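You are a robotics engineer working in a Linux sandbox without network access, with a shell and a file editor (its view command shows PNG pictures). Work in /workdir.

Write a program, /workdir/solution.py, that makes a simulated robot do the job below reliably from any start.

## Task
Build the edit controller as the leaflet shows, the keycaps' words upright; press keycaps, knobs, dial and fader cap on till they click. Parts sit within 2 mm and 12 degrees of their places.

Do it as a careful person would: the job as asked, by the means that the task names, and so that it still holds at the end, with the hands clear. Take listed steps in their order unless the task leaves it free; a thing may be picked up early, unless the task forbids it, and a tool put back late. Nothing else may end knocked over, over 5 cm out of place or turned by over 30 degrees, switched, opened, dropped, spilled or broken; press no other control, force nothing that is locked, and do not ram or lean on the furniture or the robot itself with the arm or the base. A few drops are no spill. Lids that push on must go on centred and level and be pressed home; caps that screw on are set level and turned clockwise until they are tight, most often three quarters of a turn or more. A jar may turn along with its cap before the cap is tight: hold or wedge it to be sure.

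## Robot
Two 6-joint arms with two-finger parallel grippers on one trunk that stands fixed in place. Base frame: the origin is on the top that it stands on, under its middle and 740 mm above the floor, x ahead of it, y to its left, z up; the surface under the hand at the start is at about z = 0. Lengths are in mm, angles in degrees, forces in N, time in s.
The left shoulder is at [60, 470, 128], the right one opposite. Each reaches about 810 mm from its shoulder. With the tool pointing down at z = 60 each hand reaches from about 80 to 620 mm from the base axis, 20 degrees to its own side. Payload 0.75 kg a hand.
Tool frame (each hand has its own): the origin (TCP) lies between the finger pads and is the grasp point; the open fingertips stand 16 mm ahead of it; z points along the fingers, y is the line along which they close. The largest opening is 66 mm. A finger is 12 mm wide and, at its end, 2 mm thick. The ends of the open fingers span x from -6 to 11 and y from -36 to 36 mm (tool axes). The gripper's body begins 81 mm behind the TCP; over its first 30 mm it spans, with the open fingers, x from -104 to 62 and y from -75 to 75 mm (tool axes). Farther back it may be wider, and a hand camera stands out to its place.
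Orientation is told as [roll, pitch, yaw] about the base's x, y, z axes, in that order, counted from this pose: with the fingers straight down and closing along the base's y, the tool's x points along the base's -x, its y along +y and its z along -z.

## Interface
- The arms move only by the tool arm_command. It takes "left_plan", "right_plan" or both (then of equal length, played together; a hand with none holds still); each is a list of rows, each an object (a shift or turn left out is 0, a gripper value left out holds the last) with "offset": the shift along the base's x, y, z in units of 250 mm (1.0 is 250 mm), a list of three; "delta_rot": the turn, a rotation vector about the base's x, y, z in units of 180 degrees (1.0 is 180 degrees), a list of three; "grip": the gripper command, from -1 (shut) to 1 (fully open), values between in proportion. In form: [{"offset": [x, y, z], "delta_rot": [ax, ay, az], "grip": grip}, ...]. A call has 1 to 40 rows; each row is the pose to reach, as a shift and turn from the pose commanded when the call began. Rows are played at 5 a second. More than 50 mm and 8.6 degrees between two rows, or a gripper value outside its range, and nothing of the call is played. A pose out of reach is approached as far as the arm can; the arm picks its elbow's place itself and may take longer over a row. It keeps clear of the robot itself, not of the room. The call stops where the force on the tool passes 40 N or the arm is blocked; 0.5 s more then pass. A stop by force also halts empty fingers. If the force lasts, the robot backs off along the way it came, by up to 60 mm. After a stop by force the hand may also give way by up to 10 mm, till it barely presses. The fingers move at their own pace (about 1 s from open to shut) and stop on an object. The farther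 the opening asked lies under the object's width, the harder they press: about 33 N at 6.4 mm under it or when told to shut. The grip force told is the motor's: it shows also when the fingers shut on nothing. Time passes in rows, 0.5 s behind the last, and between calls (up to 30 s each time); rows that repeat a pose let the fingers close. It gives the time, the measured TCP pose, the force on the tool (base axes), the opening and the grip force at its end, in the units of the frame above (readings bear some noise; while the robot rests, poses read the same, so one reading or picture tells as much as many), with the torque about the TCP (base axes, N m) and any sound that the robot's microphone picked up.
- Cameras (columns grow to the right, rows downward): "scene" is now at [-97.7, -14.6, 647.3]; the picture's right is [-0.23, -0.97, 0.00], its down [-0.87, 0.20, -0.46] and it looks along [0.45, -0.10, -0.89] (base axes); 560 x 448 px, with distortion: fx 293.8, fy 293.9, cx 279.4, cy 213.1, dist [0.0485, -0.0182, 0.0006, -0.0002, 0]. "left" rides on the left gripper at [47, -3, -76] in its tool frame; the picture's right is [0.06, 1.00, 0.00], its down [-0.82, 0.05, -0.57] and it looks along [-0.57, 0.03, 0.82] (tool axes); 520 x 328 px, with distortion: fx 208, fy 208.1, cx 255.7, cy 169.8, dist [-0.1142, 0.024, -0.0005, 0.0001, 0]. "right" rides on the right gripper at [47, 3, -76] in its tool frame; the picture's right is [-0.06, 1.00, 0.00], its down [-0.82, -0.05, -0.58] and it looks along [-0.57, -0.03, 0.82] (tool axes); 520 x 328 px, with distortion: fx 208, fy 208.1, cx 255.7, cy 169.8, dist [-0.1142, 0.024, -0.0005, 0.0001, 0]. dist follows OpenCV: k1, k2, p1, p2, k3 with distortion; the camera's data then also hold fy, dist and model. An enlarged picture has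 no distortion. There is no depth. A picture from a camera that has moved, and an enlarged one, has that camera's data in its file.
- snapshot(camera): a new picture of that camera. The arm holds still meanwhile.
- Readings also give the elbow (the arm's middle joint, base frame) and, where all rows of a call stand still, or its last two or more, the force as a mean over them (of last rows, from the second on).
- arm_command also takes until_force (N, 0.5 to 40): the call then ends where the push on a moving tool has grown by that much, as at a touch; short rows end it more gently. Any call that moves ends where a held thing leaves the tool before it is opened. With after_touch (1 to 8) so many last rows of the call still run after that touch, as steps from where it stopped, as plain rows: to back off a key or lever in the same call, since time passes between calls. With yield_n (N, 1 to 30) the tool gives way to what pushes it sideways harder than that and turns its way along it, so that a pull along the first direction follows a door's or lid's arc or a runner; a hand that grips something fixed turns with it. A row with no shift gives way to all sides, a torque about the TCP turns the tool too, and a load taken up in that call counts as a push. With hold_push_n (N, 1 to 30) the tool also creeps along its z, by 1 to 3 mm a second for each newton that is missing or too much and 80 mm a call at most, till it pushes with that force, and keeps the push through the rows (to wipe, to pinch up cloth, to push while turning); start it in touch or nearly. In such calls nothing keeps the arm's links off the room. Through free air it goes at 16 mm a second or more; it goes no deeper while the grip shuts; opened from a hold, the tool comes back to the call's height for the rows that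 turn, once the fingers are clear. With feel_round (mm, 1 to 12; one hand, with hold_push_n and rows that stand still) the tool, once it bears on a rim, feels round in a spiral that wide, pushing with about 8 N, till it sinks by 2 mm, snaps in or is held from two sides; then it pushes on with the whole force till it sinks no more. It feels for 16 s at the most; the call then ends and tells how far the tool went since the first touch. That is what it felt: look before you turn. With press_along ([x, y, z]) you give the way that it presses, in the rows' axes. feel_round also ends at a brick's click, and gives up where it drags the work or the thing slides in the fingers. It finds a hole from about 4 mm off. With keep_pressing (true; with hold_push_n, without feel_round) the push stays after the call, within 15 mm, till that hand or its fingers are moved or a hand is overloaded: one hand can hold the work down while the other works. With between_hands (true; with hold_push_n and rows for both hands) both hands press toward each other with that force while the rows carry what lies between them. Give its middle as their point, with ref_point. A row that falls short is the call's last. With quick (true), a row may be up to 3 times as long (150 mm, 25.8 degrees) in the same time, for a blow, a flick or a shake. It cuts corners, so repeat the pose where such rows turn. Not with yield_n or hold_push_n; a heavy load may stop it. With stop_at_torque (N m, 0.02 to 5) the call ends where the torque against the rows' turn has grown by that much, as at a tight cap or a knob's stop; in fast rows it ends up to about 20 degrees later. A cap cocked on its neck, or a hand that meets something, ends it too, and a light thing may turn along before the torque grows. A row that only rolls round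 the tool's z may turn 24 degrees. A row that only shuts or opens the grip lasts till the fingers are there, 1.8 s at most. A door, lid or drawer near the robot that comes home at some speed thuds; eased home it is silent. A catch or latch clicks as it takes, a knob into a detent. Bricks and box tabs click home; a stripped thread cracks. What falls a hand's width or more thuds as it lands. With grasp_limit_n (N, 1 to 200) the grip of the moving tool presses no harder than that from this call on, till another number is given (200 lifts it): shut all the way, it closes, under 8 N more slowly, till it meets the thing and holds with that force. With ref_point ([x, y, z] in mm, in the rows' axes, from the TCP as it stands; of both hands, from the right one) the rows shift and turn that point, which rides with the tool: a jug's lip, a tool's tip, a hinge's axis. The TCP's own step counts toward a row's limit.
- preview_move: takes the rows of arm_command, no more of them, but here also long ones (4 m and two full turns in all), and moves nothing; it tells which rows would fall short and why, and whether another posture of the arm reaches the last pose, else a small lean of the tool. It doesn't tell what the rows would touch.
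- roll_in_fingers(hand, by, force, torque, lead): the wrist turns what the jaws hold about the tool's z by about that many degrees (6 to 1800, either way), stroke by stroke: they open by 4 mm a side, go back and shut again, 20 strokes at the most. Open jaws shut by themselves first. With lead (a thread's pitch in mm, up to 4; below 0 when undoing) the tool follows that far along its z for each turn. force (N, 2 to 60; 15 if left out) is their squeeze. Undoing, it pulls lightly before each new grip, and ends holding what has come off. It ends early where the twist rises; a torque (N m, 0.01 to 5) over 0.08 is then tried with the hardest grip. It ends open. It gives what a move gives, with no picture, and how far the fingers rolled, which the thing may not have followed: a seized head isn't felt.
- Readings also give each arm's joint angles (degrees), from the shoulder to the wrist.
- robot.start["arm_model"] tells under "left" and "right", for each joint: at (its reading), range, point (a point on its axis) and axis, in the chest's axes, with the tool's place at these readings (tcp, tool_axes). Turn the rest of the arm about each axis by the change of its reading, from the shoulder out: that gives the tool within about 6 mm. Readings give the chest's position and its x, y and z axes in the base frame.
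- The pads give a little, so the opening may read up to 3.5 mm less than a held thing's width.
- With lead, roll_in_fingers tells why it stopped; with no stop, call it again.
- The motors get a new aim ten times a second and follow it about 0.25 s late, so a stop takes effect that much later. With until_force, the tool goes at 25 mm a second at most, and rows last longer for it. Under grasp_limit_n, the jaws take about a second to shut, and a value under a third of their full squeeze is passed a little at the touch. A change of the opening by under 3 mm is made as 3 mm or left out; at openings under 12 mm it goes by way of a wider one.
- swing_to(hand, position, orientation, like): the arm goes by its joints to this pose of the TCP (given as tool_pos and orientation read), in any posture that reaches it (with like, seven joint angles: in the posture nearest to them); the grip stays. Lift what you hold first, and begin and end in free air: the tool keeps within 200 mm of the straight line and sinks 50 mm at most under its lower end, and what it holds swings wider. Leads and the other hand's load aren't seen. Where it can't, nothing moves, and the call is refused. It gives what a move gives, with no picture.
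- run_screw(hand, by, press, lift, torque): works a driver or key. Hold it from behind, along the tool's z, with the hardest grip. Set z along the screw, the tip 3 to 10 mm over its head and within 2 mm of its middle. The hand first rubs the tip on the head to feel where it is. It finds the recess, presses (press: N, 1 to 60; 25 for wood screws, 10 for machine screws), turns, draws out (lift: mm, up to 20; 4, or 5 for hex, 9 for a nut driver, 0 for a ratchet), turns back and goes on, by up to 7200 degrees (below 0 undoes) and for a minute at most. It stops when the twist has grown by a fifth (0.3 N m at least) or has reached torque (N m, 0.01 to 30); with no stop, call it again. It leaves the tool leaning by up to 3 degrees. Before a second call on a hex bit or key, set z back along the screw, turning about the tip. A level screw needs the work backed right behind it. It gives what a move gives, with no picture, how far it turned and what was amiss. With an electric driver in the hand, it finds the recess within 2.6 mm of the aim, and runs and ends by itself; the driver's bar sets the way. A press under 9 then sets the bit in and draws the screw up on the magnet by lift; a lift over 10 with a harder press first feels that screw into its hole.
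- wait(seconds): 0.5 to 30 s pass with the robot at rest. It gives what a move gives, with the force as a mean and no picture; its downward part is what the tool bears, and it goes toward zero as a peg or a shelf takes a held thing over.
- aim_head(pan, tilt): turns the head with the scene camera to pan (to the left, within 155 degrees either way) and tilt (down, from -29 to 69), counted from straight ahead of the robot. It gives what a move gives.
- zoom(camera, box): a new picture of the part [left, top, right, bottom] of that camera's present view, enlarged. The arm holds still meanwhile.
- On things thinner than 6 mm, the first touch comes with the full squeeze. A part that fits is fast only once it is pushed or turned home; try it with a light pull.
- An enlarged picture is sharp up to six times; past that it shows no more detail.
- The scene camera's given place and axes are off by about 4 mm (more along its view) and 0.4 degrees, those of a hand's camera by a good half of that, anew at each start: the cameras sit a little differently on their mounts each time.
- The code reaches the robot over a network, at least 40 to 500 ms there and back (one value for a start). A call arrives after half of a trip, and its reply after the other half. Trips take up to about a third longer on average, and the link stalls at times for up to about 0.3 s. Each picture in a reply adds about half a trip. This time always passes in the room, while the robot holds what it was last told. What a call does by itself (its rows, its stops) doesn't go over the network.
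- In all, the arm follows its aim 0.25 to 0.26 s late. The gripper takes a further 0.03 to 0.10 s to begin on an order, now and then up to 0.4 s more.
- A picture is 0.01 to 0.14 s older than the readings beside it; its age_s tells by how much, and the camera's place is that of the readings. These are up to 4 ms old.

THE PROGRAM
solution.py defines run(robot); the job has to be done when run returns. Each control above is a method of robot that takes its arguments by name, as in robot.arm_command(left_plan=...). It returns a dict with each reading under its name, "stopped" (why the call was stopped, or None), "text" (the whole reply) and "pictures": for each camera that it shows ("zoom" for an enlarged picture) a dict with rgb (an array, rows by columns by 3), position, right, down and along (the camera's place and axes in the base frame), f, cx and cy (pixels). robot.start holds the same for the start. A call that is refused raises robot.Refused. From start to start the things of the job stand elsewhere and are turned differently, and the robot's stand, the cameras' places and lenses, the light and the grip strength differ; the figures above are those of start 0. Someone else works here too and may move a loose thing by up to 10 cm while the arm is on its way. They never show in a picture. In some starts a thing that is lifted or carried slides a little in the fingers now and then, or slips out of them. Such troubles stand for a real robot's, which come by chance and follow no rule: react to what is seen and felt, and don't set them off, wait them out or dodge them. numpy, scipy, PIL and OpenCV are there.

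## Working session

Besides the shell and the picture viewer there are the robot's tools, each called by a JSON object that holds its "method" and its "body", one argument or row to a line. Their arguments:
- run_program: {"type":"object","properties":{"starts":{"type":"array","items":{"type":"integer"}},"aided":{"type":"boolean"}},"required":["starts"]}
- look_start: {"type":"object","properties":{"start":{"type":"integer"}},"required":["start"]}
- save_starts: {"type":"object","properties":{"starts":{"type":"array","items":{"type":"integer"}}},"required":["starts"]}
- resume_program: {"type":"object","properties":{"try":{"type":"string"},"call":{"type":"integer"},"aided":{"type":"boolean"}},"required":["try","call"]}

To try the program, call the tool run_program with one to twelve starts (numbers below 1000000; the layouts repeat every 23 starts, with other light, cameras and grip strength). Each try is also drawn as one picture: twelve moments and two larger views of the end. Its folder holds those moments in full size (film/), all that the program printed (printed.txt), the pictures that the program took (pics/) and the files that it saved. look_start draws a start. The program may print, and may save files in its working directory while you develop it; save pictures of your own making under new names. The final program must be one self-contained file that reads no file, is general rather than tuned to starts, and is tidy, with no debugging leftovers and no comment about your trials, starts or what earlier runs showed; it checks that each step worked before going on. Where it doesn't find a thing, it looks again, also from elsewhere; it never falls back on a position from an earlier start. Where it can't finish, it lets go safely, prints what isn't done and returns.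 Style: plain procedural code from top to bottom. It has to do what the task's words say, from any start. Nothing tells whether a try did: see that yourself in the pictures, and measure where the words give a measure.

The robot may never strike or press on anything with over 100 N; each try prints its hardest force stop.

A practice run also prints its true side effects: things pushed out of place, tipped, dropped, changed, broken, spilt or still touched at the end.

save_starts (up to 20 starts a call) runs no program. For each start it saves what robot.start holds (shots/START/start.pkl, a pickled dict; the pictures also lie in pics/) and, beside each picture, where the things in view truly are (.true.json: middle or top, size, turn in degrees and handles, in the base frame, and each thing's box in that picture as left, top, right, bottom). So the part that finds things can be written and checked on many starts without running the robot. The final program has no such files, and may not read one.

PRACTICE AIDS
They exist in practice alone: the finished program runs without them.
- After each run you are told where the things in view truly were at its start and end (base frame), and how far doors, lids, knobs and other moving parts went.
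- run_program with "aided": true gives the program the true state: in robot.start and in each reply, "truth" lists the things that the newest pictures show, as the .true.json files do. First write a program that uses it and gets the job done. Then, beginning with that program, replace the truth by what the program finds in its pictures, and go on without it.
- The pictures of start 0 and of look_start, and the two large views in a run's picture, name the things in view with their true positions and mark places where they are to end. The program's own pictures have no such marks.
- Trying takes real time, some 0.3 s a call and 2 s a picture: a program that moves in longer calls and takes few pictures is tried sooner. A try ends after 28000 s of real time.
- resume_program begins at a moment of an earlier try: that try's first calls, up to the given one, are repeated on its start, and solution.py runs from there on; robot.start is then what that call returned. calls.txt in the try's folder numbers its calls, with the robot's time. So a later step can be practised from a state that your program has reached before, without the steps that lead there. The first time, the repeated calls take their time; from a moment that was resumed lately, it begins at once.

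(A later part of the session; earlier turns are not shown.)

```bash
cd /workdir; cat src/g_parts.py src/h_faces.py src/i_plan.py
```

```text
# ---------------------------------------------------------------- finding the parts

def firm_solids(cell):
    """The head's pole with its foot, the table, the board, the case, and what is mounted on that."""
    fixed = np.array([prism(115, 0, 0, 25), prism(70, 0, 0, 700), prism(4000, 4000, -200, 0), prism(*BOARD_SIZE, -BOARD_HEIGHT, 0) @ inv(cell.board)])
    return np.vstack([fixed, CASE_SOLID @ inv(cell.case)] + [step.kind.solid @ inv(cell.case @ step.seat) for step in cell.done])


def clearance(points, solids):
    """How far each point is at least from these solids; below zero inside them."""
    return (solids[..., :3] @ points.T + solids[..., 3:]).max(1).min(0, initial=1000)


def middle(part):
    return apply(part.pose, part.kind.middle)


def come_to_rest(solids, view, kind, pose):
    """Slides a part along the line of sight to where it rests on one of the solids, past those that it only brushes."""
    centre = apply(pose, kind.middle)
    sight = unit(centre - view["camera"][:3, 3])
    rates = (solids[..., :3] @ sight)[..., None] + 1e-9
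    crossings = -(solids[..., :3] @ apply(pose, kind.skin).T + solids[..., 3:]) / rates
    enter, leave = np.where(rates < 0, crossings, -np.inf).max(1), np.where(rates > 0, crossings, np.inf).min(1)
    first, last = np.where(enter < leave, enter, np.inf).min(1), np.where(enter < leave, leave, -np.inf).max(1)
    touches = [k for k in np.argsort(first) if first[k] < np.inf and not ((first < first[k] - 1) & (last > first[k])).any()]
    borne = [k for k in touches if (solids[k, :8] @ np.r_[centre + first[k] * sight, 1]).max() < 1]
    return moved(pose, sight * first[(borne + touches)[0]]) if touches else pose


def leads(view, kind, scale):
    """Where a part of this kind may be: pixels, each with the point of the part that would show there. scale is in pixels a mm."""
    shrink = min(1.0, 1 / scale)
    rgb = cv2.resize(view["rgb"], None, fx=shrink, fy=shrink, interpolation=cv2.INTER_AREA)
    signs = [(kind.colour, kind.size[:2].mean() / 3, kind.size[2] * (1 if kind is JOG_DIAL else 0.65))]
    if kind is SWITCHES:
        signs = [("brown", 3.5, 21), ("light", 5, 13)]
    found = []
    for colour, radius, height in signs:
        if colour in HUES:
            like = likeness(rgb, colour)
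        else:
            like = np.log(rgb.min(-1) + 30) if colour == "light" else -np.log(rgb.max(-1) + 30)
        radius *= scale * shrink
        blob = cv2.GaussianBlur(like, (0, 0), radius) - cv2.GaussianBlur(like, (0, 0), 2 * radius)
        rows, columns = np.nonzero((blob == cv2.dilate(blob, np.ones((2 * int(radius) + 3,) * 2))) & (blob > 0.04))
        order = np.argsort(-blob[rows, columns])[:kind.count + (4 if colour in HUES else 14)]
        found += [((np.array([columns[k], rows[k]]) + 0.5) / shrink - 0.5, height * UP) for k in order]
    return found


def attitudes(kind):
    """The ways a part can be turned, in groups: upright, lying or upside down, and leaning."""
    spins = np.arange(0, 360 / kind.sides, 15) if kind.sides else [0]
    yaws = np.arange(0, 360 if kind is SWITCHES else 180, 15)
    lying = [rz(yaw) @ rx(90) @ rz(spin) for yaw in yaws for spin in ((0, 90) if kind.sides == 2 else (0,))]
    upturned = [rz(spin) @ rx(180) for spin in spins] if kind in (FADER_CAP, JOG_DIAL) else []
    tilts = (22, 45, 68, 112, 135) if kind in (SWITCHES, FADER_CAP) else (22, 45, 68)
    leaning = [rz(yaw) @ rx(tilt) @ rz(spin - yaw) for tilt in tilts for yaw in np.arange(0, 360, 45 if tilt == 22 else 30) for spin in spins[::2]]
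    return [rz(spin) for spin in spins], (lying if kind is not SHUTTLE_RING else []) + upturned, leaning


def about_middle(pose, kind, spread):
    """Turns a covariance in the room's axes, about a part's middle, into one for twists of its pose."""
    change = np.kron(np.eye(2), pose[:3, :3].T)
    change[:3, 3:] = np.radians(np.cross(np.eye(3), kind.middle)) @ pose[:3, :3].T
    return change @ spread @ change.T


def refine(solids, view, kind, pose, leaning, blockers):
    """Fits a resting part more closely; unless it leans, it only slides and turns on its support."""
    scale = view["f"] / norm(pose[:3, 3] - view["camera"][:3, 3])
    score = 0.0
    for widths in (np.array([1.2, 0.8, 0.6]) * scale, np.maximum(np.array([0.5, 0.35]) * scale, 0.8)):
        pose = come_to_rest(solids, view, kind, pose)
        spread = np.diag(np.square([3, 3, 2, 8, 8, 8] if leaning else [3, 3, 0.3, 0.2, 0.2, 8]))
        pose, score, _ = fit(view, kind.shape, pose, about_middle(pose, kind, spread), blockers, 0, widths, 1.3 * scale)
    return pose, score * ramp(len(outline(view, kind.shape, pose, blockers, scale)[0]) / kind.size.max(), 0.8, 2)


def locate(cell, view, kind, pixel, point, groups):
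    """The best pose for a part of this kind, of which this point shows at this pixel, and how well it fits."""
    blockers, solids = view["blockers"] + [(CASE[:1], cell.case)], firm_solids(cell)[2:]
    near = (solids[..., :3] @ on_level(view, pixel, 45) + solids[..., 3]).max(1) < 45
    solids, best = solids[near | (np.arange(len(solids)) < 2)], (None, 0.0)
    for group in groups:
        tries = []
        for axes in attitudes(kind)[group]:
            pose = come_to_rest(solids, view, kind, frame(axes, on_level(view, pixel, 30) - axes @ point))
            scale = view["f"] / norm(pose[:3, 3] - view["camera"][:3, 3])
            places, normals, materials = outline(view, kind.shape, pose, blockers, 2.2 * scale)
            if len(places) >= 10:
                pixels = project(view, apply(pose, places))
                offset, strength = best_shift(view, pixels, normals, materials, max(int(kind.size.max() / 4 * scale), 2), max(int(scale / 1.5), 1))
                tries.append((strength, moved(pose, view["camera"][:3, :2] @ offset / scale)))
        for _, pose in sorted(tries, key=lambda one: -one[0])[:2 + 2 * group]:
            pose, score = refine(solids, view, kind, pose, group == 2, blockers)
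            score += 0.1 * ramp(read_faces(view, kind, pose)[2], 0.5, 0.7) * bool(kind.word) - 0.04 * group
            if score > best[1]:
                best = pose, score
        if best[1] > (0.92 if kind.word else 0.8):
            break
    return best


def missing(cell, kind):
    """How many parts of a kind are neither mounted, nor held, nor known to lie somewhere."""
    return kind.count - sum(one.kind is kind for one in cell.done + cell.parts + [arm.held for arm in cell.arms if arm.held])


def find_parts(cell, view, kinds):
    """Adds the missing parts of these kinds that show in a view to the loose parts."""
    eye = view["camera"][:3, 3]
    scale = view["f"] / norm(eye - (cell.board[:3, 3] if eye[2] > 400 else on_level(view, np.array(view["rgb"].shape[1::-1]) / 2, 20)))
    taken = [(step.kind, cell.case @ step.seat) for step in cell.done] + [(part.kind, part.pose) for part in cell.parts]
    open_leads = [(kind, pixel, point, (None, 0.0)) for kind in kinds if missing(cell, kind) for pixel, point in leads(view, kind, scale)]
    for group, least in ((0, 0.78), (1, 0.7), (2, 0.55)):
        hulls = [piece(None, apply(pose, kind.points)) for kind, pose in taken] + [piece(None, circle(115, 0) + circle(115, 25))]
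        tried = []
        for kind, pixel, point, best in open_leads:
            place = on_level(view, pixel[None], 0)
            behind = apply(inv(cell.board), place[0])[0] > BOARD_SIZE[0] / 2 + 35
            if missing(cell, kind) and ray(view, pixel)[2] < -0.3 and not covered(place, eye, hulls)[0] and not (behind and group):
                pose, score = locate(cell, view, kind, pixel, point, (group,))
                if pose is not None and any(norm(apply(pose, kind.middle) - spot) < 15 for spot in cell.empty):
                    score = score * (score > 0.8)
                tried.append((kind, pixel, point, max(best, (pose, score - 0.1 * behind), key=lambda r: r[1])))
        open_leads = sorted(tried, key=lambda lead: -lead[3][1])
        for kind, _, _, (pose, score) in open_leads:
            if score > least and missing(cell, kind) and all(norm(apply(pose, kind.middle) - apply(there, other.middle))
                                                             > 0.4 * (kind.size.min() + other.size.min()) + 2 for other, there in taken):
                pose, certain, _ = read_faces(view, kind, pose)
                cell.parts.append(Record(kind=kind, pose=pose, known=certain and abs(pose[2, 2]) > 0.99 and score > 0.78, looks=[], seen_close=False))
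                note("part", kind.name, score, middle(cell.parts[-1]), angle_between(pose[:3, 2], UP), certain)  #D
                taken.append((kind, pose))


def mounted_shapes(cell):
    return [(step.kind.shape, step.seat) for step in cell.done]


def head_view(cell):
    """Looks over the table with the arms out of the way, and notes where the case is. Returns the view, or None without a case."""
    for arm in cell.arms:
        park(arm)
    picture = wide_picture(cell.robot)
    if cell.board is None:
        view = as_view(picture)
        case, score = find_case(view, [])
        if score < 0.6:
            return None
        board = find_board(view, case)[0]
        cell.board = frame(rz(turn_vector(board)[2]), (board[0, 3], board[1, 3], BOARD_HEIGHT))
        cell.eye, cell.white = cell.board @ inv(board) @ view["camera"], case_colour(view, case)
    view = as_view(picture, cell.eye, cell.white)
    case, score = find_case(view, mounted_shapes(cell), cell.case)
    note("survey", score, untwist(case), untwist(cell.board), view=view, pose=case, board=cell.board)  #D
    if score < 0.6:
        return None
    cell.case = case
    return view


def take_stock(cell, view):
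    """Finds the loose parts anew, but for those just seen from close by, and checks that what only rests on the case is still there."""
    cell.parts = [part for part in cell.parts if part.seen_close]
    find_parts(cell, view, KINDS)
    for step in list(cell.done):
        seat = cell.case @ step.seat
        others = [(one.kind.shape, cell.case @ one.seat) for one in cell.done if one is not step] + [(one.kind.shape, one.pose) for one in cell.parts]
        if not step.clicks and all(norm((pose - seat)[:2, 3]) > 20 for _, pose in others):
            score = fit(view, step.kind.shape, seat, [0.7, 0.7, 0.7, 1, 1, 2], others, 0, (2, 1.5, 1, 1), 2.5)[1]
            note("still", step.kind.name, score)  #D
            if score < 0.45:
                cell.done.remove(step)
                find_parts(cell, view, [step.kind])


def survey(cell):
    view = head_view(cell)
    if view is not None:
        take_stock(cell, view)




# ---------------------------------------------------------------- telling top from bottom, and reading the words

def face_drawing(kind, top):
    """What a part's top or underside shows, brighter or darker than the rest, at four pixels a mm."""
    drawing = np.zeros((56, 76) if kind.word else (28, 56) if kind.sides else (44, 44), np.float32)
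    y, x = (np.indices(drawing.shape) - (np.array(drawing.shape)[:, None, None] - 1) / 2) / 4
    if not top:
        drawing[np.hypot(x, y) < 3.2 if not kind.sides else (np.abs(x) < 3.3) & (np.abs(y) < (3.3 if kind.word else 1.7))] = -1
    elif kind is FADER_CAP:
        drawing[np.abs(y) < 0.8] = 1
    elif kind.word:
        ink = cv2.putText(np.zeros((200, 600), np.uint8), kind.word, (30, 150), cv2.FONT_HERSHEY_SIMPLEX, 5, 255, 20 if len(kind.word) > 3 else 25)
        left, up, width, height = cv2.boundingRect(ink)
        across, high = {2: (38, 26), 3: (68, 24), 4: (68, 18)}[len(kind.word)]
        ink = cv2.resize(ink[up:up + height, left:left + width], (across, high), interpolation=cv2.INTER_AREA) / 255
        drawing[28 - high // 2:28 + high // 2, 38 - across // 2:38 + across // 2] = ink if kind.colour in ("green", "red", "blue") else -ink
    return drawing


def face_match(view, kind, pose):
    """How well the face that is turned to the camera matches its drawing, and how squarely it is seen."""
    eye = apply(inv(pose), view["camera"][:3, 3]) - kind.middle
    top = eye[2] > 0
    drawing = face_drawing(kind, top)
    rows, columns = (np.indices(np.add(drawing.shape, 12)) - (np.array(drawing.shape)[:, None, None] + 11) / 2) / 4
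    points = np.stack([columns, rows * (-1 if top else 1), np.full(rows.shape, kind.size[2] * top)], -1)
    patch = sample(view["rgb"], project(view, apply(pose, points)))
    patch = np.log((patch.min(-1) if drawing.max() > 0 else patch.mean(-1)) + 10)
    patch, drawing = [cv2.GaussianBlur(one, (0, 0), 1.3) - cv2.GaussianBlur(one, (0, 0), 12) for one in (patch, drawing)]
    squareness = abs(unit(eye - np.sign(eye[2]) * kind.middle)[2]) * (abs(eye[2]) > kind.middle[2])
    if not drawing.any():
        return None, squareness
    contrast = cv2.matchTemplate(patch, drawing, cv2.TM_CCOEFF).max() / (drawing ** 2).sum()
    return cv2.matchTemplate(patch, drawing, cv2.TM_CCOEFF_NORMED).max() * ramp(contrast, 0.03, 0.15), squareness


def read_faces(view, kind, pose):
    """Turns a pose, which fits a part's outline, so that it fits its marks too. Also tells whether that is certain, and the match."""
    if kind in (SWITCHES, SHUTTLE_RING, JOG_DIAL):
        return pose, True, 0.0
    centre = shift(*kind.middle)
    options = [pose @ centre @ frame(rx(flip) @ rz(spin)) @ inv(centre) for flip in (0, 180) for spin in ((0, 90, 180, 270) if kind.word else (0,))]
    matches, squareness = zip(*[face_match(view, kind, option) for option in options])
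    matches = np.array([0.5 if match is None else match for match in matches])
    best = matches.argmax()
    word_shows = (view["camera"][:3, 3] - options[best][:3, 3]) @ options[best][:3, 2] > kind.middle[2]
    rivals = [match for k, match in enumerate(matches) if k != best and (word_shows or options[k][:3, 2] @ options[best][:3, 2] < 0)]
    return options[best], bool(squareness[0] > 0.45 and matches[best] > 0.45 and matches[best] - max(rivals) > 0.08), matches[best]


# ---------------------------------------------------------------- planning how to take a part

STANDOFF = 38.0
POLE = np.array([-10.0, 0])
# The outline of a finger at several depths: z, least and greatest x, and thickness.
FINGER = ((16, -1, 9, 2), (11, -2.5, 10, 4), (5, -5, 11, 6.4), (-2, -7, 12.5, 9.2), (-10, -10, 15, 12.4), (-22, -15, 17.5, 17), (-42, -22, 22, 25),
          (-48, -23, 28, 45), (-70, -32, 32, 45))
FINGER_POINTS = np.array([(x, y, z) for z, low, high, thick in FINGER for x in (low, (low + high) / 2, high) for y in (min(1.9 - 0.12 * z, 4), thick)])
BODY_POINTS = np.array([(x, y, z) for x, z, half in ((-104, -95, 22), (-104, -125, 22), (-64, -110, 22), (-32, -81, 75), (32, -81, 75), (62, -78, 16))
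                        for y in (-half, 0, half)])
# The points of the hand that come nearest to the arm's own foot.
BULK = np.array([(0, 30, -40), (0, -30, -40), (-58, 0, -98)] + [(x, y, -110) for x in (-35, 35) for y in (-23, 23)])


def surroundings(cell, but=None):
    """What the hand has to keep clear of: firm things, loose parts, and the leaflet that leans back behind the board."""
    loose = [part.kind.solid @ inv(part.pose) for part in cell.parts if part is not but]
    wall = cell.board @ frame(ry(23), (BOARD_SIZE[0] / 2 + 10, 0, -BOARD_HEIGHT))
    return Record(firm=firm_solids(cell), loose=np.vstack(loose + [np.zeros((0, 10, 4))]), wall=inv(wall)[0])


def crowding(room, tool, gap):
    """The cost of having the hand at this pose, by how near it comes to things."""
    finger = FINGER_POINTS + (0, gap / 2, 0)
    points = apply(tool, np.vstack([finger, finger * (1, -1, 1), BODY_POINTS]))
    margins = np.r_[np.tile((16 - finger[:, 2]) / 25, 2), np.full(len(BODY_POINTS), 5)]
    firm, loose = [(clearance(points, solids) - margins).min() for solids in (room.firm, room.loose)]
    return (np.interp(firm, (-4, 0, 1.5, 4), (100, 20, 2, 0)) + np.interp(loose, (-6, -1, 1.5, 6), (40, 8, 2, 0))
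            + max((points @ room.wall[:3] + room.wall[3]).max() + 10, 0) / 4)


def strain(arm, tool):
    """The cost of a tool pose, and of the one from which it is approached, by how near the joints come to their ends and the arm to the robot."""
    cost = 0.0
    for pose in (tool, tool @ shift(0, 0, -STANDOFF)):
        share = np.abs(2 * joints_for(arm, pose) - LOWEST - HIGHEST) / (HIGHEST - LOWEST)
        shoulder, wrist = SHOULDERS[arm.hand][:2] - POLE, apply(pose, (0, 0, -199.7))[:2] - POLE
        nearest = shoulder + (wrist - shoulder) * np.clip(shoulder @ (shoulder - wrist) / norm(wrist - shoulder) ** 2, 0, 1)
        foot = norm(apply(pose, BULK) - SHOULDERS[arm.hand] * (1, 1, 0.2), axis=1).min()
        if share.max() >= 1 or foot < 145 or norm(nearest) < 75 or (wrist[0] < 0 and wrist[1] * shoulder[1] < 0):
            return np.inf
        cost += (ramp(share, 0.6, 1) ** 2).sum() + 0.1 * share[5] + 15 * ramp(foot, 174, 145) ** 2
    return cost


def tilt_cost(tilt):
    return abs(tilt) / 40 + 1.5 * ((tilt + 4) / 48) ** 4


def grasps(kind, pose, tilts):
    """The tool poses that pinch a part, each with the width between the fingers and the tool's tilt. The rubber ring is taken by its wall."""
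    if kind.sides:
        lines = [(pose[:3, k], kind.size[k]) for k in range(2 if kind is SWITCHES else 3)]
    elif kind is SHUTTLE_RING:
        lines = [(pose[:3, :3] @ rz(spin)[:, 0], RING_WALL) for spin in range(0, 360, 30)]
    elif abs(pose[2, 2]) > 0.99:
        lines = [(pose[:3, :3] @ rz(spin)[:, 0], kind.size[0]) for spin in range(0, 180, 15 if len(tilts) == 1 else 30)]
    else:
        lines = [(unit(np.cross(pose[:3, 2], UP)), kind.size[0]), (pose[:3, 2], kind.size[2])]
    for (line, width), side in itertools.product(lines, (1, -1)):
        if abs(line[2]) < 0.45:
            down = unit(line * line[2] - UP)
            point = apply(pose, kind.grip) + line * (kind.size[0] - width) / 2 * (kind is SHUTTLE_RING)
            for tilt in tilts:
                axes = np.c_[np.cross(side * line, down), side * line, down] @ ry(tilt)
                yield frame(axes, point - axes @ PINCH), width, tilt


def takes(cell, part, room, tilts, limit):
    """The ways in which an arm can take a part."""
    found = []
    for tool, width, tilt in grasps(part.kind, part.pose, tilts):
        for arm in cell.arms:
            failed = sum(other is arm and norm(untwist(inv(pose) @ tool) / (15, 15, 15, 20, 20, 20)) < 1 for other, pose in cell.failures)
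            cost = strain(arm, tool) + tilt_cost(tilt) + 7 * failed
            if cost < limit:
                price, gap = min((crowding(room, tool, min(width + more, 66)) + price, min(width + more, 66)) for more, price in ((16, 0), (9, 1.5)))
                if cost + price < limit:
                    found.append(Record(arm=arm, part=part, tool=tool, width=width, gap=gap, hold=inv(tool) @ part.pose, cost=cost + price, release=None))
    return found


def best_seat(cell, room, arm, step, hold, width):
    """Of the turns that look alike on the seat, the one that suits the arm best: its cost and the part's pose in the case's frame."""
    options = []
    for spin in range(0, 360, 360 if step.kind.word else 360 // (step.kind.sides or 12)):
        target = step.seat @ frame(rz(spin))
        tool = cell.case @ target @ inv(hold)
        cost = strain(arm, tool)
        options.append((cost + crowding(room, tool, min(width + 8, 66)) if cost < np.inf else cost, target))
    return min(options, key=lambda option: option[0])


def rests(kind, hold):
    """The ways to set a held part down: the cost, the tool's tilt, the side that will lie below, and the turns still needed then."""
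    if kind.sides:
        sides = [side * np.eye(3)[k] for k in (0, 1) for side in (1, -1)]
    else:
        sides = [side * unit(np.cross(UP, hold[1, :3] if abs(hold[1, 2]) < 0.7 else hold[0, :3])) for side in (1, -1)]
    for below, needed in [(-UP, 0)] + [(side, 1) for side in sides if kind is not SHUTTLE_RING] + [(UP, 2)] * (kind is not SWITCHES):
        down = hold[:3, :3] @ below
        if abs(down[1]) < 0.25:
            level = -np.degrees(np.arctan2(down[0], down[2]))
            across = np.abs(np.cross(below, hold[1, :3]))
            slack = 0.45 * np.degrees(np.arctan2(across ** 2 @ kind.size - 5.2, below ** 2 @ kind.size))
            for share in (0, 0.5, 1):
                tilt = level - np.sign(level) * min(share * slack, abs(level))
                if -55 <= tilt <= 46:
                    yield tilt_cost(tilt) + 2 * share, tilt, below, needed


def free_spots(cell, room, arm, part, step):
    """Open places on the board or on the table before it, at which this arm can leave a part for one that reaches the seat."""
    spots = np.array([(x, y, 0.0) for x in range(70, 391, 15) for y in range(-380, 341, 15)])
    local = apply(inv(cell.board), spots)
    beyond = (np.abs(local[:, :2]) - np.divide(BOARD_SIZE, 2)).max(1)
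    spots[:, 2] = BOARD_HEIGHT * (beyond < 0)
    others = np.vstack([room.firm[:2], room.firm[4:], room.loose])
    free = np.minimum(clearance(spots + 8 * UP, others), np.abs(beyond) + 12 * (beyond < 0)) - part.kind.size.max() / 2
    seat = apply(cell.case, step.seat[:3, 3])
    reach = {hand: norm((spots - shoulder)[:, :2], axis=1) for hand, shoulder in SHOULDERS.items()}
    onward = np.min([ramp(reach[hand], 480, 600) + ramp(norm((seat - shoulder)[:2]), 540, 570) for hand, shoulder in SHOULDERS.items()], axis=0)
    cost = (8 * ramp(free, 55, 12) ** 2 + 8 * onward + 8 * ramp(reach[arm.hand], 480, 600) + norm(spots - part.pose[:3, 3], axis=1) / 300
            + 3 * ramp(norm(spots[:, :2], axis=1), 150, 70) + 100 * ((free < 14) | (local[:, 0] > BOARD_SIZE[0] / 2) | (reach[arm.hand] < 220)))
    chosen = []
    while len(chosen) < 6 and cost.min() < 100:
        chosen.append(spots[cost.argmin()])
        cost[norm(spots - chosen[-1], axis=1) < 40] = 100
    return chosen


def placings(room, move, spot, tilt, below):
    """The ways to leave a part on a spot, cheapest first: the cost, its pose when let go, and its pose at rest."""
    kind, found = move.part.kind, []
    for yaw in range(0, 360, 20):
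        axes = rz(yaw) @ DOWN @ ry(tilt) @ move.hold[:3, :3]
        release, rest = [frame(a, spot - (a @ kind.grip) * (1, 1, 0) - (kind.points @ a[2]).min() * UP) for a in (axes, turn_onto(axes @ below, -UP) @ axes)]
        cost = strain(move.arm, release @ inv(move.hold))
        if cost < np.inf:
            found.append((cost + crowding(room, release @ inv(move.hold), min(move.width + 12, 66)), release, rest))
    return sorted(found, key=lambda one: one[0])


def best_move(cell, room, part, step, stops, limit):
    """The best way to take a part so that it gets to its seat after being set down so many times, or None."""
    upright = part.pose[2, 2] > 0.99
    if stops == 0:
        moves = takes(cell, part, room, (0,), limit) if upright else []
        for move in moves:
            move.cost += best_seat(cell, room, move.arm, step, move.hold, move.width)[0]
        return min([move for move in moves if move.cost < limit], key=lambda move: move.cost, default=None)
    moves = takes(cell, part, room, (0, -20, 20, -35, 35) if upright else range(-55, 46, 5), limit)
    choices = sorted(((move.cost + cost + 3 * needed, move, tilt, below) for move in moves for cost, tilt, below, needed in rests(part.kind, move.hold)
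                      if needed < stops), key=lambda choice: choice[0])
    spots = {arm.hand: free_spots(cell, room, arm, part, step) for arm in cell.arms} if choices else {}
    tries = 40 if stops == 1 else 6
    for cost, move, tilt, below in choices[:16]:
        options = sorted(((price + rank / 2, release, rest) for rank, spot in enumerate(spots[move.arm.hand])
                          for price, release, rest in placings(room, move, spot, tilt, below)[:4] if price < limit / 2), key=lambda option: option[0])
        for price, release, rest in options[:min(tries, 8 if stops == 1 else 3)]:
            tries -= 1
            if best_move(cell, room, Record(kind=part.kind, pose=rest), step, stops - 1, limit):
                move.release, move.rest, move.cost = release, rest, cost + price
                return move
    return None


def plan(cell, parts, step, fewest):
    """The next move toward a step: with as few stops as can be, but the fewest at least, and as far from other things as can be."""
    for limit, stops in itertools.product((10, 22, 60), range(fewest, 4)):
        moves = [move for move in (best_move(cell, surroundings(cell, part), part, step, stops, limit) for part in parts) if move]
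        if moves:
            return min(moves, key=lambda move: move.cost)
    return None
```

```bash
cd /workdir; cat src/j_act.py src/k_run.py; cat debug.py; cat build.py
```

```text
# ---------------------------------------------------------------- looking at a part from the hand

def recognise(cell, arm, part, times):
    """Looks for a part where it is expected, or near there, and notes its pose and whether that is sure. Tells whether it was seen."""
    kind, centre = part.kind, middle(part)
    view = look(arm, centre, times * min(45 / kind.size[0], 1))
    scale = view["f"] / norm(centre - view["camera"][:3, 3])
    tilt = 0.5 if abs(part.pose[2, 2]) > 0.999 else 3
    spread = about_middle(part.pose, kind, np.diag(np.square([5, 5, 1.5, tilt, tilt, 6])))
    pose, score, _ = max((fit(view, kind.shape, part.pose, spread, view["blockers"] + [(CASE[:1], cell.case)], search,
                              np.array([1.5, 1, 0.6, 0.4, 0.35]) * scale, 1.2 * scale) for search in (3, 9)), key=lambda r: r[1])
    note("see", kind.name, score, untwist(inv(part.pose) @ pose), view=view, guess=part.pose, pose=pose, case=cell.case, tool=tool_pose(arm), gap=arm.gap)  #D
    if score < (0.7 if part.known else 0.8):
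        near = [lead for lead in leads(view, kind, scale) if norm(lead[0] - project(view, centre)) < 22 * scale][:2]
        other, rival = max([locate(cell, view, kind, *lead, (0, 1, 2)) for lead in near], key=lambda r: r[1], default=(None, 0))
        note("locate", len(near), rival, None if other is None else untwist(inv(part.pose) @ other))  #D
        if rival > score:
            pose, score = other, rival
    if score < 0.55:
        part.known = False
        return False
    read, certain, _ = read_faces(view, kind, pose)
    note("faces", certain, _, norm(turn_vector(inv(pose) @ read))) if kind.word else 0  #D
    part.known = certain or (part.known and norm(turn_vector(inv(part.pose) @ pose)) < 20)
    part.pose, part.seen_close = read if certain or not part.known else pose, True
    return True


def lookout(cell, part):
    """The best place from which a hand can look at a part from the side, unlike those of earlier looks: its cost, arm, tool pose and direction."""
    centre, room, options = middle(part), surroundings(cell), []
    between = np.vstack([room.firm, surroundings(cell, part).loose])
    for arm, yaw, tilt in itertools.product(cell.arms, range(0, 360, 30), (-15, 5)):
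        axes = rz(yaw) @ DOWN @ ry(tilt)
        tool = frame(axes, centre - axes @ (-35, 0, 78))
        sight = unit(apply(tool, arm.mount[:3, 3]) - centre)
        cost = strain(arm, tool) + crowding(room, tool, 66) + 8 * ramp(clearance(centre + np.outer(np.arange(12, 80, 6), sight), between).min(), 8, 0)
        cost += 10 * ramp(abs(sight @ part.pose[:3, 2]), 0.75, 0.3) + sum(6 * ramp(angle_between(sight, other), 70, 20) for other in part.looks)
        options.append((cost, arm, tool, sight))
    return min(options, key=lambda option: option[0])


def inspect(cell, part):
    """Looks at how a part lies. Tells whether it may still be there."""
    cost, arm, tool, sight = lookout(cell, part)
    note("inspect", part.kind.name, arm.hand, cost)  #D
    part.looks.append(sight)
    if cost < 100 and not travel(cell, arm, tool, 66):
        return True
    seen = cost < 100 and recognise(cell, arm, part, 2.5)
    part.known = part.known or (seen and len(part.looks) >= 3)
    return seen or len(part.looks) < 2


def search(cell, kind):
    """Looks for a part with the hands' cameras, first behind the case, where the head cannot see."""
    behind = cell.case[:3, 3] + (80, 0, 0)
    for spot in sorted((np.array([x, y, 10.0]) for x in (130, 340) for y in range(-400, 401, 160)), key=lambda spot: norm(spot - behind)):
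        arm = cell.arms[int(spot[1] < 0)]
        pose = viewpoint(arm, spot, 0, (-15, 0), 210)
        if missing(cell, kind) and pose is not None and travel(cell, arm, pose, 66):
            note("search", kind.name, spot)  #D
            find_parts(cell, look(arm, spot, 1.6), [kind])
    for part in cell.parts:
        part.seen_close = part.seen_close or part.kind is kind
    return any(part.kind is kind for part in cell.parts)


# ---------------------------------------------------------------- taking and setting down

def holding(arm):
    """Tells whether the part is still between the fingers, and forgets it if not."""
    if arm.gap < 2.5:
        if arm.held: note("DROPPED", arm.held.kind.name, tool_pose(arm)[:3, 3])  #D
        arm.held = None
    return arm.held is not None


def let_go(arm):
    """Opens the fingers a little and draws them back along their length."""
    command(arm, [arm.aim] * 3, min(max(arm.gap, arm.width) + 8, 66))
    arm.held = None
    here = tool_pose(arm)
    go(arm, [here @ shift(0, 0, -14), moved(here @ shift(0, 0, -STANDOFF), (0, 0, 3))], 12)


def pick(cell, move):
    """Takes a part and lifts it. Returns True if it is held, None if it lies otherwise than was thought, and False if the grasp failed."""
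    arm, part = move.arm, move.part
    if not travel(cell, arm, move.tool @ shift(0, 0, -STANDOFF), move.gap) or not recognise(cell, arm, part, 2.5):
        return False
    tool = part.pose @ inv(move.hold)
    if not part.known or norm(apply(tool, PINCH) - apply(move.tool, PINCH)) > 7 or norm(turn_vector(inv(move.tool) @ tool)) > 12:
        return None
    miss = close_in(arm, tool)
    note("closed in", tool[:3, :3].T @ miss, arm.force)  #D
    arm.width = move.width
    if norm(miss) < 5:
        command(arm, [arm.aim] * 2, 0)
    note("shut", arm.gap, move.width)  #D
    if abs(arm.gap + 1 - move.width) > 3:
        let_go(arm)
        return False
    cell.parts.remove(part)
    arm.held, arm.hold = part, moved(move.hold, tool[:3, :3].T @ miss * (1, 0, 1))
    go(arm, [moved(tool_pose(arm), (0, 0, 25))], 10)
    return holding(arm)


def set_down(cell, arm, release, rest):
    """Leaves the held part at a free spot and looks at how it has come to lie."""
    part, tool = arm.held, release @ inv(arm.hold)
    if not travel(cell, arm, moved(tool, 25 * UP)) or not holding(arm):
        return False
    if lower(arm, tool, UP, 2.5) and tool_pose(arm)[2, 3] > tool[2, 3] + 2 and arm.force[2] < 5:
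        bear(arm, UP, 6)
    note("set down", tool_pose(arm)[:3, 3] - tool[:3, 3], arm.force)  #D
    bear(arm, UP, 1)
    part.pose, part.looks, part.known = moved(rest, (tool_pose(arm) - tool)[:3, 3] * (1, 1, 0)), [], True
    let_go(arm)
    cell.parts.append(part)
    recognise(cell, arm, part, 2.2)
    return True


def put_aside(cell, arm, step):
    """Leaves the held part at the nearest free spot, upright if it can."""
    room, move = surroundings(cell), Record(arm=arm, part=arm.held, hold=arm.hold, width=arm.width)
    spots = free_spots(cell, room, arm, arm.held, step)
    options = [(cost + 3 * needed + price + rank / 2, release, rest) for cost, tilt, below, needed in rests(arm.held.kind, arm.hold)
               for rank, spot in enumerate(spots) for price, release, rest in placings(room, move, spot, tilt, below)[:1]]
    note("PUT ASIDE", arm.held.kind.name, len(options))  #D
    for _, release, rest in sorted(options, key=lambda option: option[0])[:3]:
        if holding(arm):
            set_down(cell, arm, release, rest)
    if holding(arm):
        axes = overhead(arm, tool_pose(arm))[:3, :3]
        travel(cell, arm, frame(axes, (spots + [SHOULDERS[arm.hand] * (2, 0.4, 0)])[0] + 30 * UP - axes @ PINCH))
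        let_go(arm)


# ---------------------------------------------------------------- putting a part on the case

def measure_hold(arm):
    """Looks at how the part sits in the fingers. Tells whether it was seen."""
    kind = arm.held.kind
    view = look(arm, apply(tool_pose(arm) @ arm.hold, kind.middle), min(3.5, 115 / kind.size[0]))
    view["camera"], blockers = inv(tool_pose(arm)) @ view["camera"], [(fingers(arm.gap), np.eye(4))]
    sight = apply(arm.hold, kind.middle) - view["camera"][:3, 3]
    scale, results = view["f"] / norm(sight), []
    for reach, depths, tilts in ((4, (-3, 0, 3), (-5, 0, 5)), (9, (-7, 0, 7), (-30, -20, -10, 0, 10, 20, 30))):
        for deeper, tilt in itertools.product(depths, tilts):
            guess = moved(shift(*PINCH) @ frame(ry(tilt)) @ shift(*-PINCH) @ arm.hold, deeper * unit(sight))
            spread = about_middle(guess, kind, np.diag(np.square([2, 1, 2, 2 if kind is SHUTTLE_RING else 0.6, 3, 0.6])))
            pose, score, _ = fit(view, kind.shape, guess, spread, blockers, reach, np.array([0.7, 0.45, 0.3, 0.2, 0.2]) * scale, 0.9 * scale)
            change = untwist(shift(*-PINCH) @ pose @ inv(arm.hold) @ shift(*PINCH))
            results.append((score - min(0.01 * norm(change / (1, 1, 1, 2, 2, 2)), 0.06), pose))
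        score, pose = max(results, key=lambda r: r[0])
        if score > 0.62:
            break
    note("hold", kind.name, score, untwist(shift(*-PINCH) @ pose @ inv(arm.hold) @ shift(*PINCH)), view=view, guess=arm.hold, pose=pose, gap=arm.gap)  #D
    if score > 0.45:
        read, certain, match = read_faces(view, kind, pose)
        if kind.word: note("faces", certain, match, norm(turn_vector(inv(pose) @ read)))  #D
        arm.hold = read if certain and match > 0.6 and kind.word else pose
    return score > 0.45


def measure_case(cell, arm, kind, pose):
    """The case's pose as this hand's camera sees it past a part, or None. Where it juts out over the board's edge it may have tipped."""
    view = look(arm, None, 1.25)
    shape = CASE + [one for step in cell.done for one in placed(step.kind.shape, step.seat)]
    edge = cell.board @ shift(-BOARD_SIZE[0] / 2, 0, 0)
    juts = int(apply(inv(edge) @ cell.case, oblong(260, 136, 0))[:, 0].min() < -20)
    best = None, 0.0
    for reach, tips in ((5, (0,)), (5, (-3, -6, -9, 3, 6, 9) * juts), (22, (0,))):
        for tip in tips:
            guess = edge @ frame(ry(tip)) @ inv(edge) @ cell.case
            found = fit(view, shape, guess, [4, 4, 2, 1 + juts, 1 + juts, 1.5], view["blockers"] + [(kind.shape, pose)], reach, (4, 2.5, 1.5, 1, 0.8, 0.8), 3.5)
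            best = max(best, found[:2], key=lambda r: r[1])
        if best[1] > 0.8:
            break
    note("case", best[1], None if best[0] is None else untwist(inv(cell.case) @ best[0]), view=view, guess=cell.case, pose=best[0], hiding=pose, kind=kind.name, tool=tool_pose(arm), gap=arm.gap, done=len(cell.done))  #D
    return best[0] if best[1] > 0.62 else None


def set_on(cell, arm, step, target):
    """Sets the held part on what it goes on. The aim is corrected by each miss, and later spirals out. Tells whether it went on."""
    kind, offset, tries = step.kind, np.zeros(2), 0
    for _ in range(14):
        above = target @ shift(0, 0, step.depth + 16)
        if not (travel(cell, arm, cell.case @ above @ inv(arm.hold)) and holding(arm) and measure_hold(arm)):
            return False
        case = measure_case(cell, arm, kind, tool_pose(arm) @ arm.hold)
        if case is None:
            return False
        cell.case, tool = case, case @ target @ inv(arm.hold)
        if strain(arm, tool) + crowding(surroundings(cell), tool, min(arm.width + 8, 66)) > 70:
            note("UNFIT", strain(arm, tool), crowding(surroundings(cell), tool, min(arm.width + 8, 66)))  #D
            return False
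        if norm(untwist(inv(case @ above) @ tool_pose(arm) @ arm.hold) / (10, 10, 16, 6, 6, 6)) > 1:
            continue
        up, entry = case[:3, 2], case @ target @ shift(*offset, step.depth)
        if not lower(arm, entry @ inv(arm.hold), up, min(step.depth, 5.5)):
            return False
        if (inv(entry) @ tool_pose(arm) @ arm.hold)[2, 3] > -4 and arm.force @ up < 5:
            bear(arm, up, 7)
        seen = measure_case(cell, arm, kind, tool_pose(arm) @ arm.hold)
        miss = (inv((case if seen is None else seen) @ target) @ tool_pose(arm) @ arm.hold)[:3, 3]
        note("set on", kind.name, tries, miss, untwist(inv(case @ target) @ tool_pose(arm) @ arm.hold), arm.force)  #D
        if miss[2] < step.depth - 3 and norm(miss[:2]) < 3:
            return holding(arm)
        tries += 1
        offset -= (miss[:2] - spiral(tries - 1)) * (1 if tries == 1 else 0.6) + spiral(tries - 1) - spiral(tries)
        offset *= min(1, 6 / norm(offset))
    return False


def spiral(tries):
    return rz(137 * tries)[:2, 0] * (0.6 + 0.11 * tries) * (tries > 2)


def seated(cell, arm, step, target):
    """Looks whether a part sits on its seat, and notes where the case is now."""
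    kind = step.kind
    case = measure_case(cell, arm, kind, cell.case @ target)
    if case is None:
        return False
    cell.case, seat, results = case, case @ target, []
    view = look(arm, apply(seat, kind.middle), min(2.5, 115 / kind.size[0]))
    for higher, reach in ((0, 0), (0, 2.5), (3, 0), (7, 0), (7, 2.5)):
        pose, score, _ = fit(view, kind.shape, seat @ shift(0, 0, higher), [0.5, 0.5, 1.5, 1, 1, 3], view["blockers"], reach, (5, 3, 2, 1.5, 1.3))
        miss = untwist(inv(seat) @ pose)
        results.append((score - 0.01 * min(norm(miss[:5]), 5), miss))
    score, miss = max(results, key=lambda r: r[0])
    note("after", kind.name, score, miss, view=view, guess=seat, pose=seat @ twist(miss))  #D
    return score > 0.48 and norm(miss[:2]) < 2.5 and -5 < miss[2] < 2 + 2 * step.clicks and norm(miss[3:5]) < 7


def found_seated(cell, step):
    """Goes to look whether a part that shows nowhere else is on its seat."""
    cost, arm, tool, _ = lookout(cell, Record(kind=step.kind, pose=cell.case @ step.seat, looks=[]))
    note("LOOK AT SEAT", step.kind.name, cost)  #D
    return cost < 100 and travel(cell, arm, tool, 66) and seated(cell, arm, step, step.seat)


def press(cell, arm, step, hardest):
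    """Presses on a part's top with the shut fingertips, harder and harder, until it clicks."""
    up, here, clicks = cell.case[:3, 2], tool_pose(arm), arm.clicks
    axes = turn_onto(here[:3, 2], -up) @ here[:3, :3]
    top = apply(cell.case @ step.seat, (step.kind.size[2] + 1) * UP)
    command(arm, [arm.aim], 0)
    going, force = lower(arm, frame(axes, top - axes @ (PINCH + 2 * UP)), up, 3), 6
    while going and arm.clicks == clicks and force < 1.4 * hardest and arm.force @ up < hardest:
        force += 4 if arm.force @ up < 30 else 2
        going = bear(arm, up, force)
        note("press", force, cell.case[:3, :3].T @ (apply(tool_pose(arm), PINCH + 2 * UP) - top), arm.force, heard(arm))  #D
    bear(arm, up, 2)
    go(arm, [moved(tool_pose(arm), 12 * up), moved(frame(axes, top - axes @ PINCH), 30 * up)], 5)


def mount(cell, arm, step):
    """Puts the held part on its seat and presses it home. Tells whether it is there."""
    cost, target = best_seat(cell, surroundings(cell), arm, step, arm.hold, arm.width)
    clicks = arm.clicks
    if cost > 70 or not set_on(cell, arm, step, target):
        return False
    if bear(arm, cell.case[:3, 2], 8):
        bear(arm, cell.case[:3, 2], 1)
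    let_go(arm)
    aside = moved(tool_pose(arm), 15 * UP - 10 * rz(arm.joints[0])[:, 0])
    there = seated(cell, arm, step, target) or (go(arm, [aside]) and seated(cell, arm, step, target))
    for hardest in (35, 38):
        if there and step.clicks and arm.clicks == clicks:
            press(cell, arm, step, hardest)
    if there and step.clicks and arm.clicks == clicks:
        note("NO CLICK", step.kind.name)  #D
        cell.silent.append(step)
    if there or (step.clicks and arm.clicks > clicks):
        cell.done.append(step)
    return step in cell.done


# ---------------------------------------------------------------- the job

def get_ready(cell):
    """Finds the case, calibrates both arms on it and finds the parts. Tells whether that worked."""
    for tilt in (62, 58, 66, 62):
        cell.robot.aim_head(pan=-3, tilt=tilt)
        cell.board = cell.case = None
        if head_view(cell) is None:
            continue
        case = cell.case
        if all(calibrate(cell, arm) for arm in cell.arms):
            view = head_view(cell)
            if view is not None and norm(untwist(inv(case) @ cell.case)) < 2.5:
                take_stock(cell, view)
                return True
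    return False


def next_move(cell, parts, step):
    """The next move for one of these parts, or else one that clears a neighbour out of the way."""
    neighbours = [other for other in cell.parts if other not in parts and any(norm(middle(other) - middle(part)) < 55 for part in parts)]
    for group in [parts] + [[other] for other in neighbours]:
        own = next(other for other in STEPS if other.kind is group[0].kind and other not in cell.done)
        move = plan(cell, group, own, 0 if own is step and group is parts else 1)
        if move:
            return move
    return None


def work_on(cell, step):
    """Does the next thing that a step needs. Tells whether the parts are still where they are thought to be."""
    on_case = [part for part in cell.parts if (np.abs(apply(inv(cell.case), middle(part)) - 20 * UP) < (130, 68, 20)).all()]
    parts = on_case[:1] or [part for part in cell.parts if part.kind is step.kind]
    if not parts and not step.clicks and found_seated(cell, step):
        cell.done.append(step)
        return True
    if not parts:
        cell.empty = cell.empty if search(cell, step.kind) else []
        return not missing(cell, step.kind) or any(part.kind is step.kind for part in cell.parts)
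    known = [part for part in parts if part.known]
    move = next_move(cell, known, step) if known else None
    if move is None:
        part = min(parts, key=lambda part: (part.known, len(part.looks)))
        if inspect(cell, part):
            return True
        note("EMPTY", part.kind.name, middle(part))  #D
        cell.empty.append(middle(part))
        cell.parts.remove(part)
        return False
    arm = move.arm
    note("MOVE", move.part.kind.name, arm.hand, move.cost, move.tool[:3, 3], np.degrees(np.arcsin(move.tool[2, 0])), move.gap, None if move.release is None else move.rest[:3, 3])  #D
    taken = pick(cell, move)
    if taken is None:
        return True
    if not taken:
        note("MISSED")  #D
        cell.failures.append((arm, move.tool))
        move.part.seen_close = False
        return False
    if set_down(cell, arm, move.release, move.rest) if move.release is not None else mount(cell, arm, step):
        return True
    note("TROUBLE", holding(arm))  #D
    if holding(arm):
        survey(cell)
        if holding(arm) and move.release is None and step is next_step(cell) and mount(cell, arm, step):
            return True
    if not holding(arm):
        return False
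    put_aside(cell, arm, step)
    return True


def next_step(cell):
    return next((step for step in STEPS if step not in cell.done), None)


def run(robot):
    robot = watched(robot)  #D
    cell = Record(robot=robot, arms=[new_arm(robot, hand) for hand in SHOULDERS], board=None, case=None, parts=[], done=[], silent=[], empty=[], failures=[])
    tried = []
    if get_ready(cell):
        while next_step(cell) and tried.count(next_step(cell)) < 20:
            tried.append(next_step(cell))
            if not work_on(cell, tried[-1]):
                survey(cell)
    for arm in cell.arms:
        park(arm)
    left = [step.kind.name for step in STEPS if step not in cell.done]
    print("Not mounted: " + ", ".join(left) if left else "All parts are mounted.")
    if cell.silent:
        print("Pressed, but no click was heard: " + ", ".join(step.kind.name for step in cell.silent))
    note("END", len(cell.done))  #D
    wide_picture(robot)  #D
import pickle,time
np.set_printoptions(precision=1,suppress=True,linewidth=200)
CALLS=[0]; CLOCK=[0.0]; LOG=[]; OUT=open('log.txt','w')
def note(tag,*a,**k):
    f=lambda x:f'{x:.2f}' if isinstance(x,(float,np.floating)) else str(x).replace('  ',' ').replace('[ ','[')
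    line=f'{CALLS[0]} {CLOCK[0]:.0f}s {tag} '+' '.join(map(f,a))
    OUT.write(line+'\n'); OUT.flush()
    if tag in('END','FAIL'): print(line)
    if 'view' in k: k['view']={x:y for x,y in k['view'].items() if x not in('rgb','blockers')}
    if k: LOG.append(dict(k,tag=tag,args=a,call=CALLS[0])); pickle.dump(LOG,open('log.pkl','wb'))
def heard(arm):
    return [l for l in arm.reply['text'].split('\n') if not l.startswith(('left_','right_','chest','head','time','stops so'))] or ''
class watched:
    def __init__(s,r): s.r=r; s.start=r.start; s.Refused=r.Refused
    def __getattr__(s,n):
        def call(**k):
            CALLS[0]+=1; rep=getattr(s.r,n)(**k); CLOCK[0]=rep.get('time',CLOCK[0]) or CLOCK[0]
            x=[l for l in rep['text'].split('\n') if 'sound' in l or 'heard' in l]
            if x: note('SOUND',x,[a for a in rep if 'ound' in a or 'heard' in a])
            return rep
        return call
_run=run
def run(robot):
    try: _run(robot)
    except Exception as e:
        import traceback; OUT.write('99999 0s CRASH '+traceback.format_exc()); OUT.flush(); raise SystemExit('CRASH '+repr(e)[:100])
import glob,sys,re
s=''.join(open(f).read() for f in sorted(glob.glob('/workdir/src/*.py')))
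if '--final' in sys.argv: s=''.join(l for l in s.splitlines(True) if not l.rstrip().endswith('#D'))
else:
    for f in ['/workdir/debug.py']+sys.argv[1:]: s+='\n\n'+open(f).read()
s=s.rstrip()+'\n'
compile(s,'solution.py','exec'); open('/workdir/solution.py','w').write(s); print(s.count('\n'),'lines')
```

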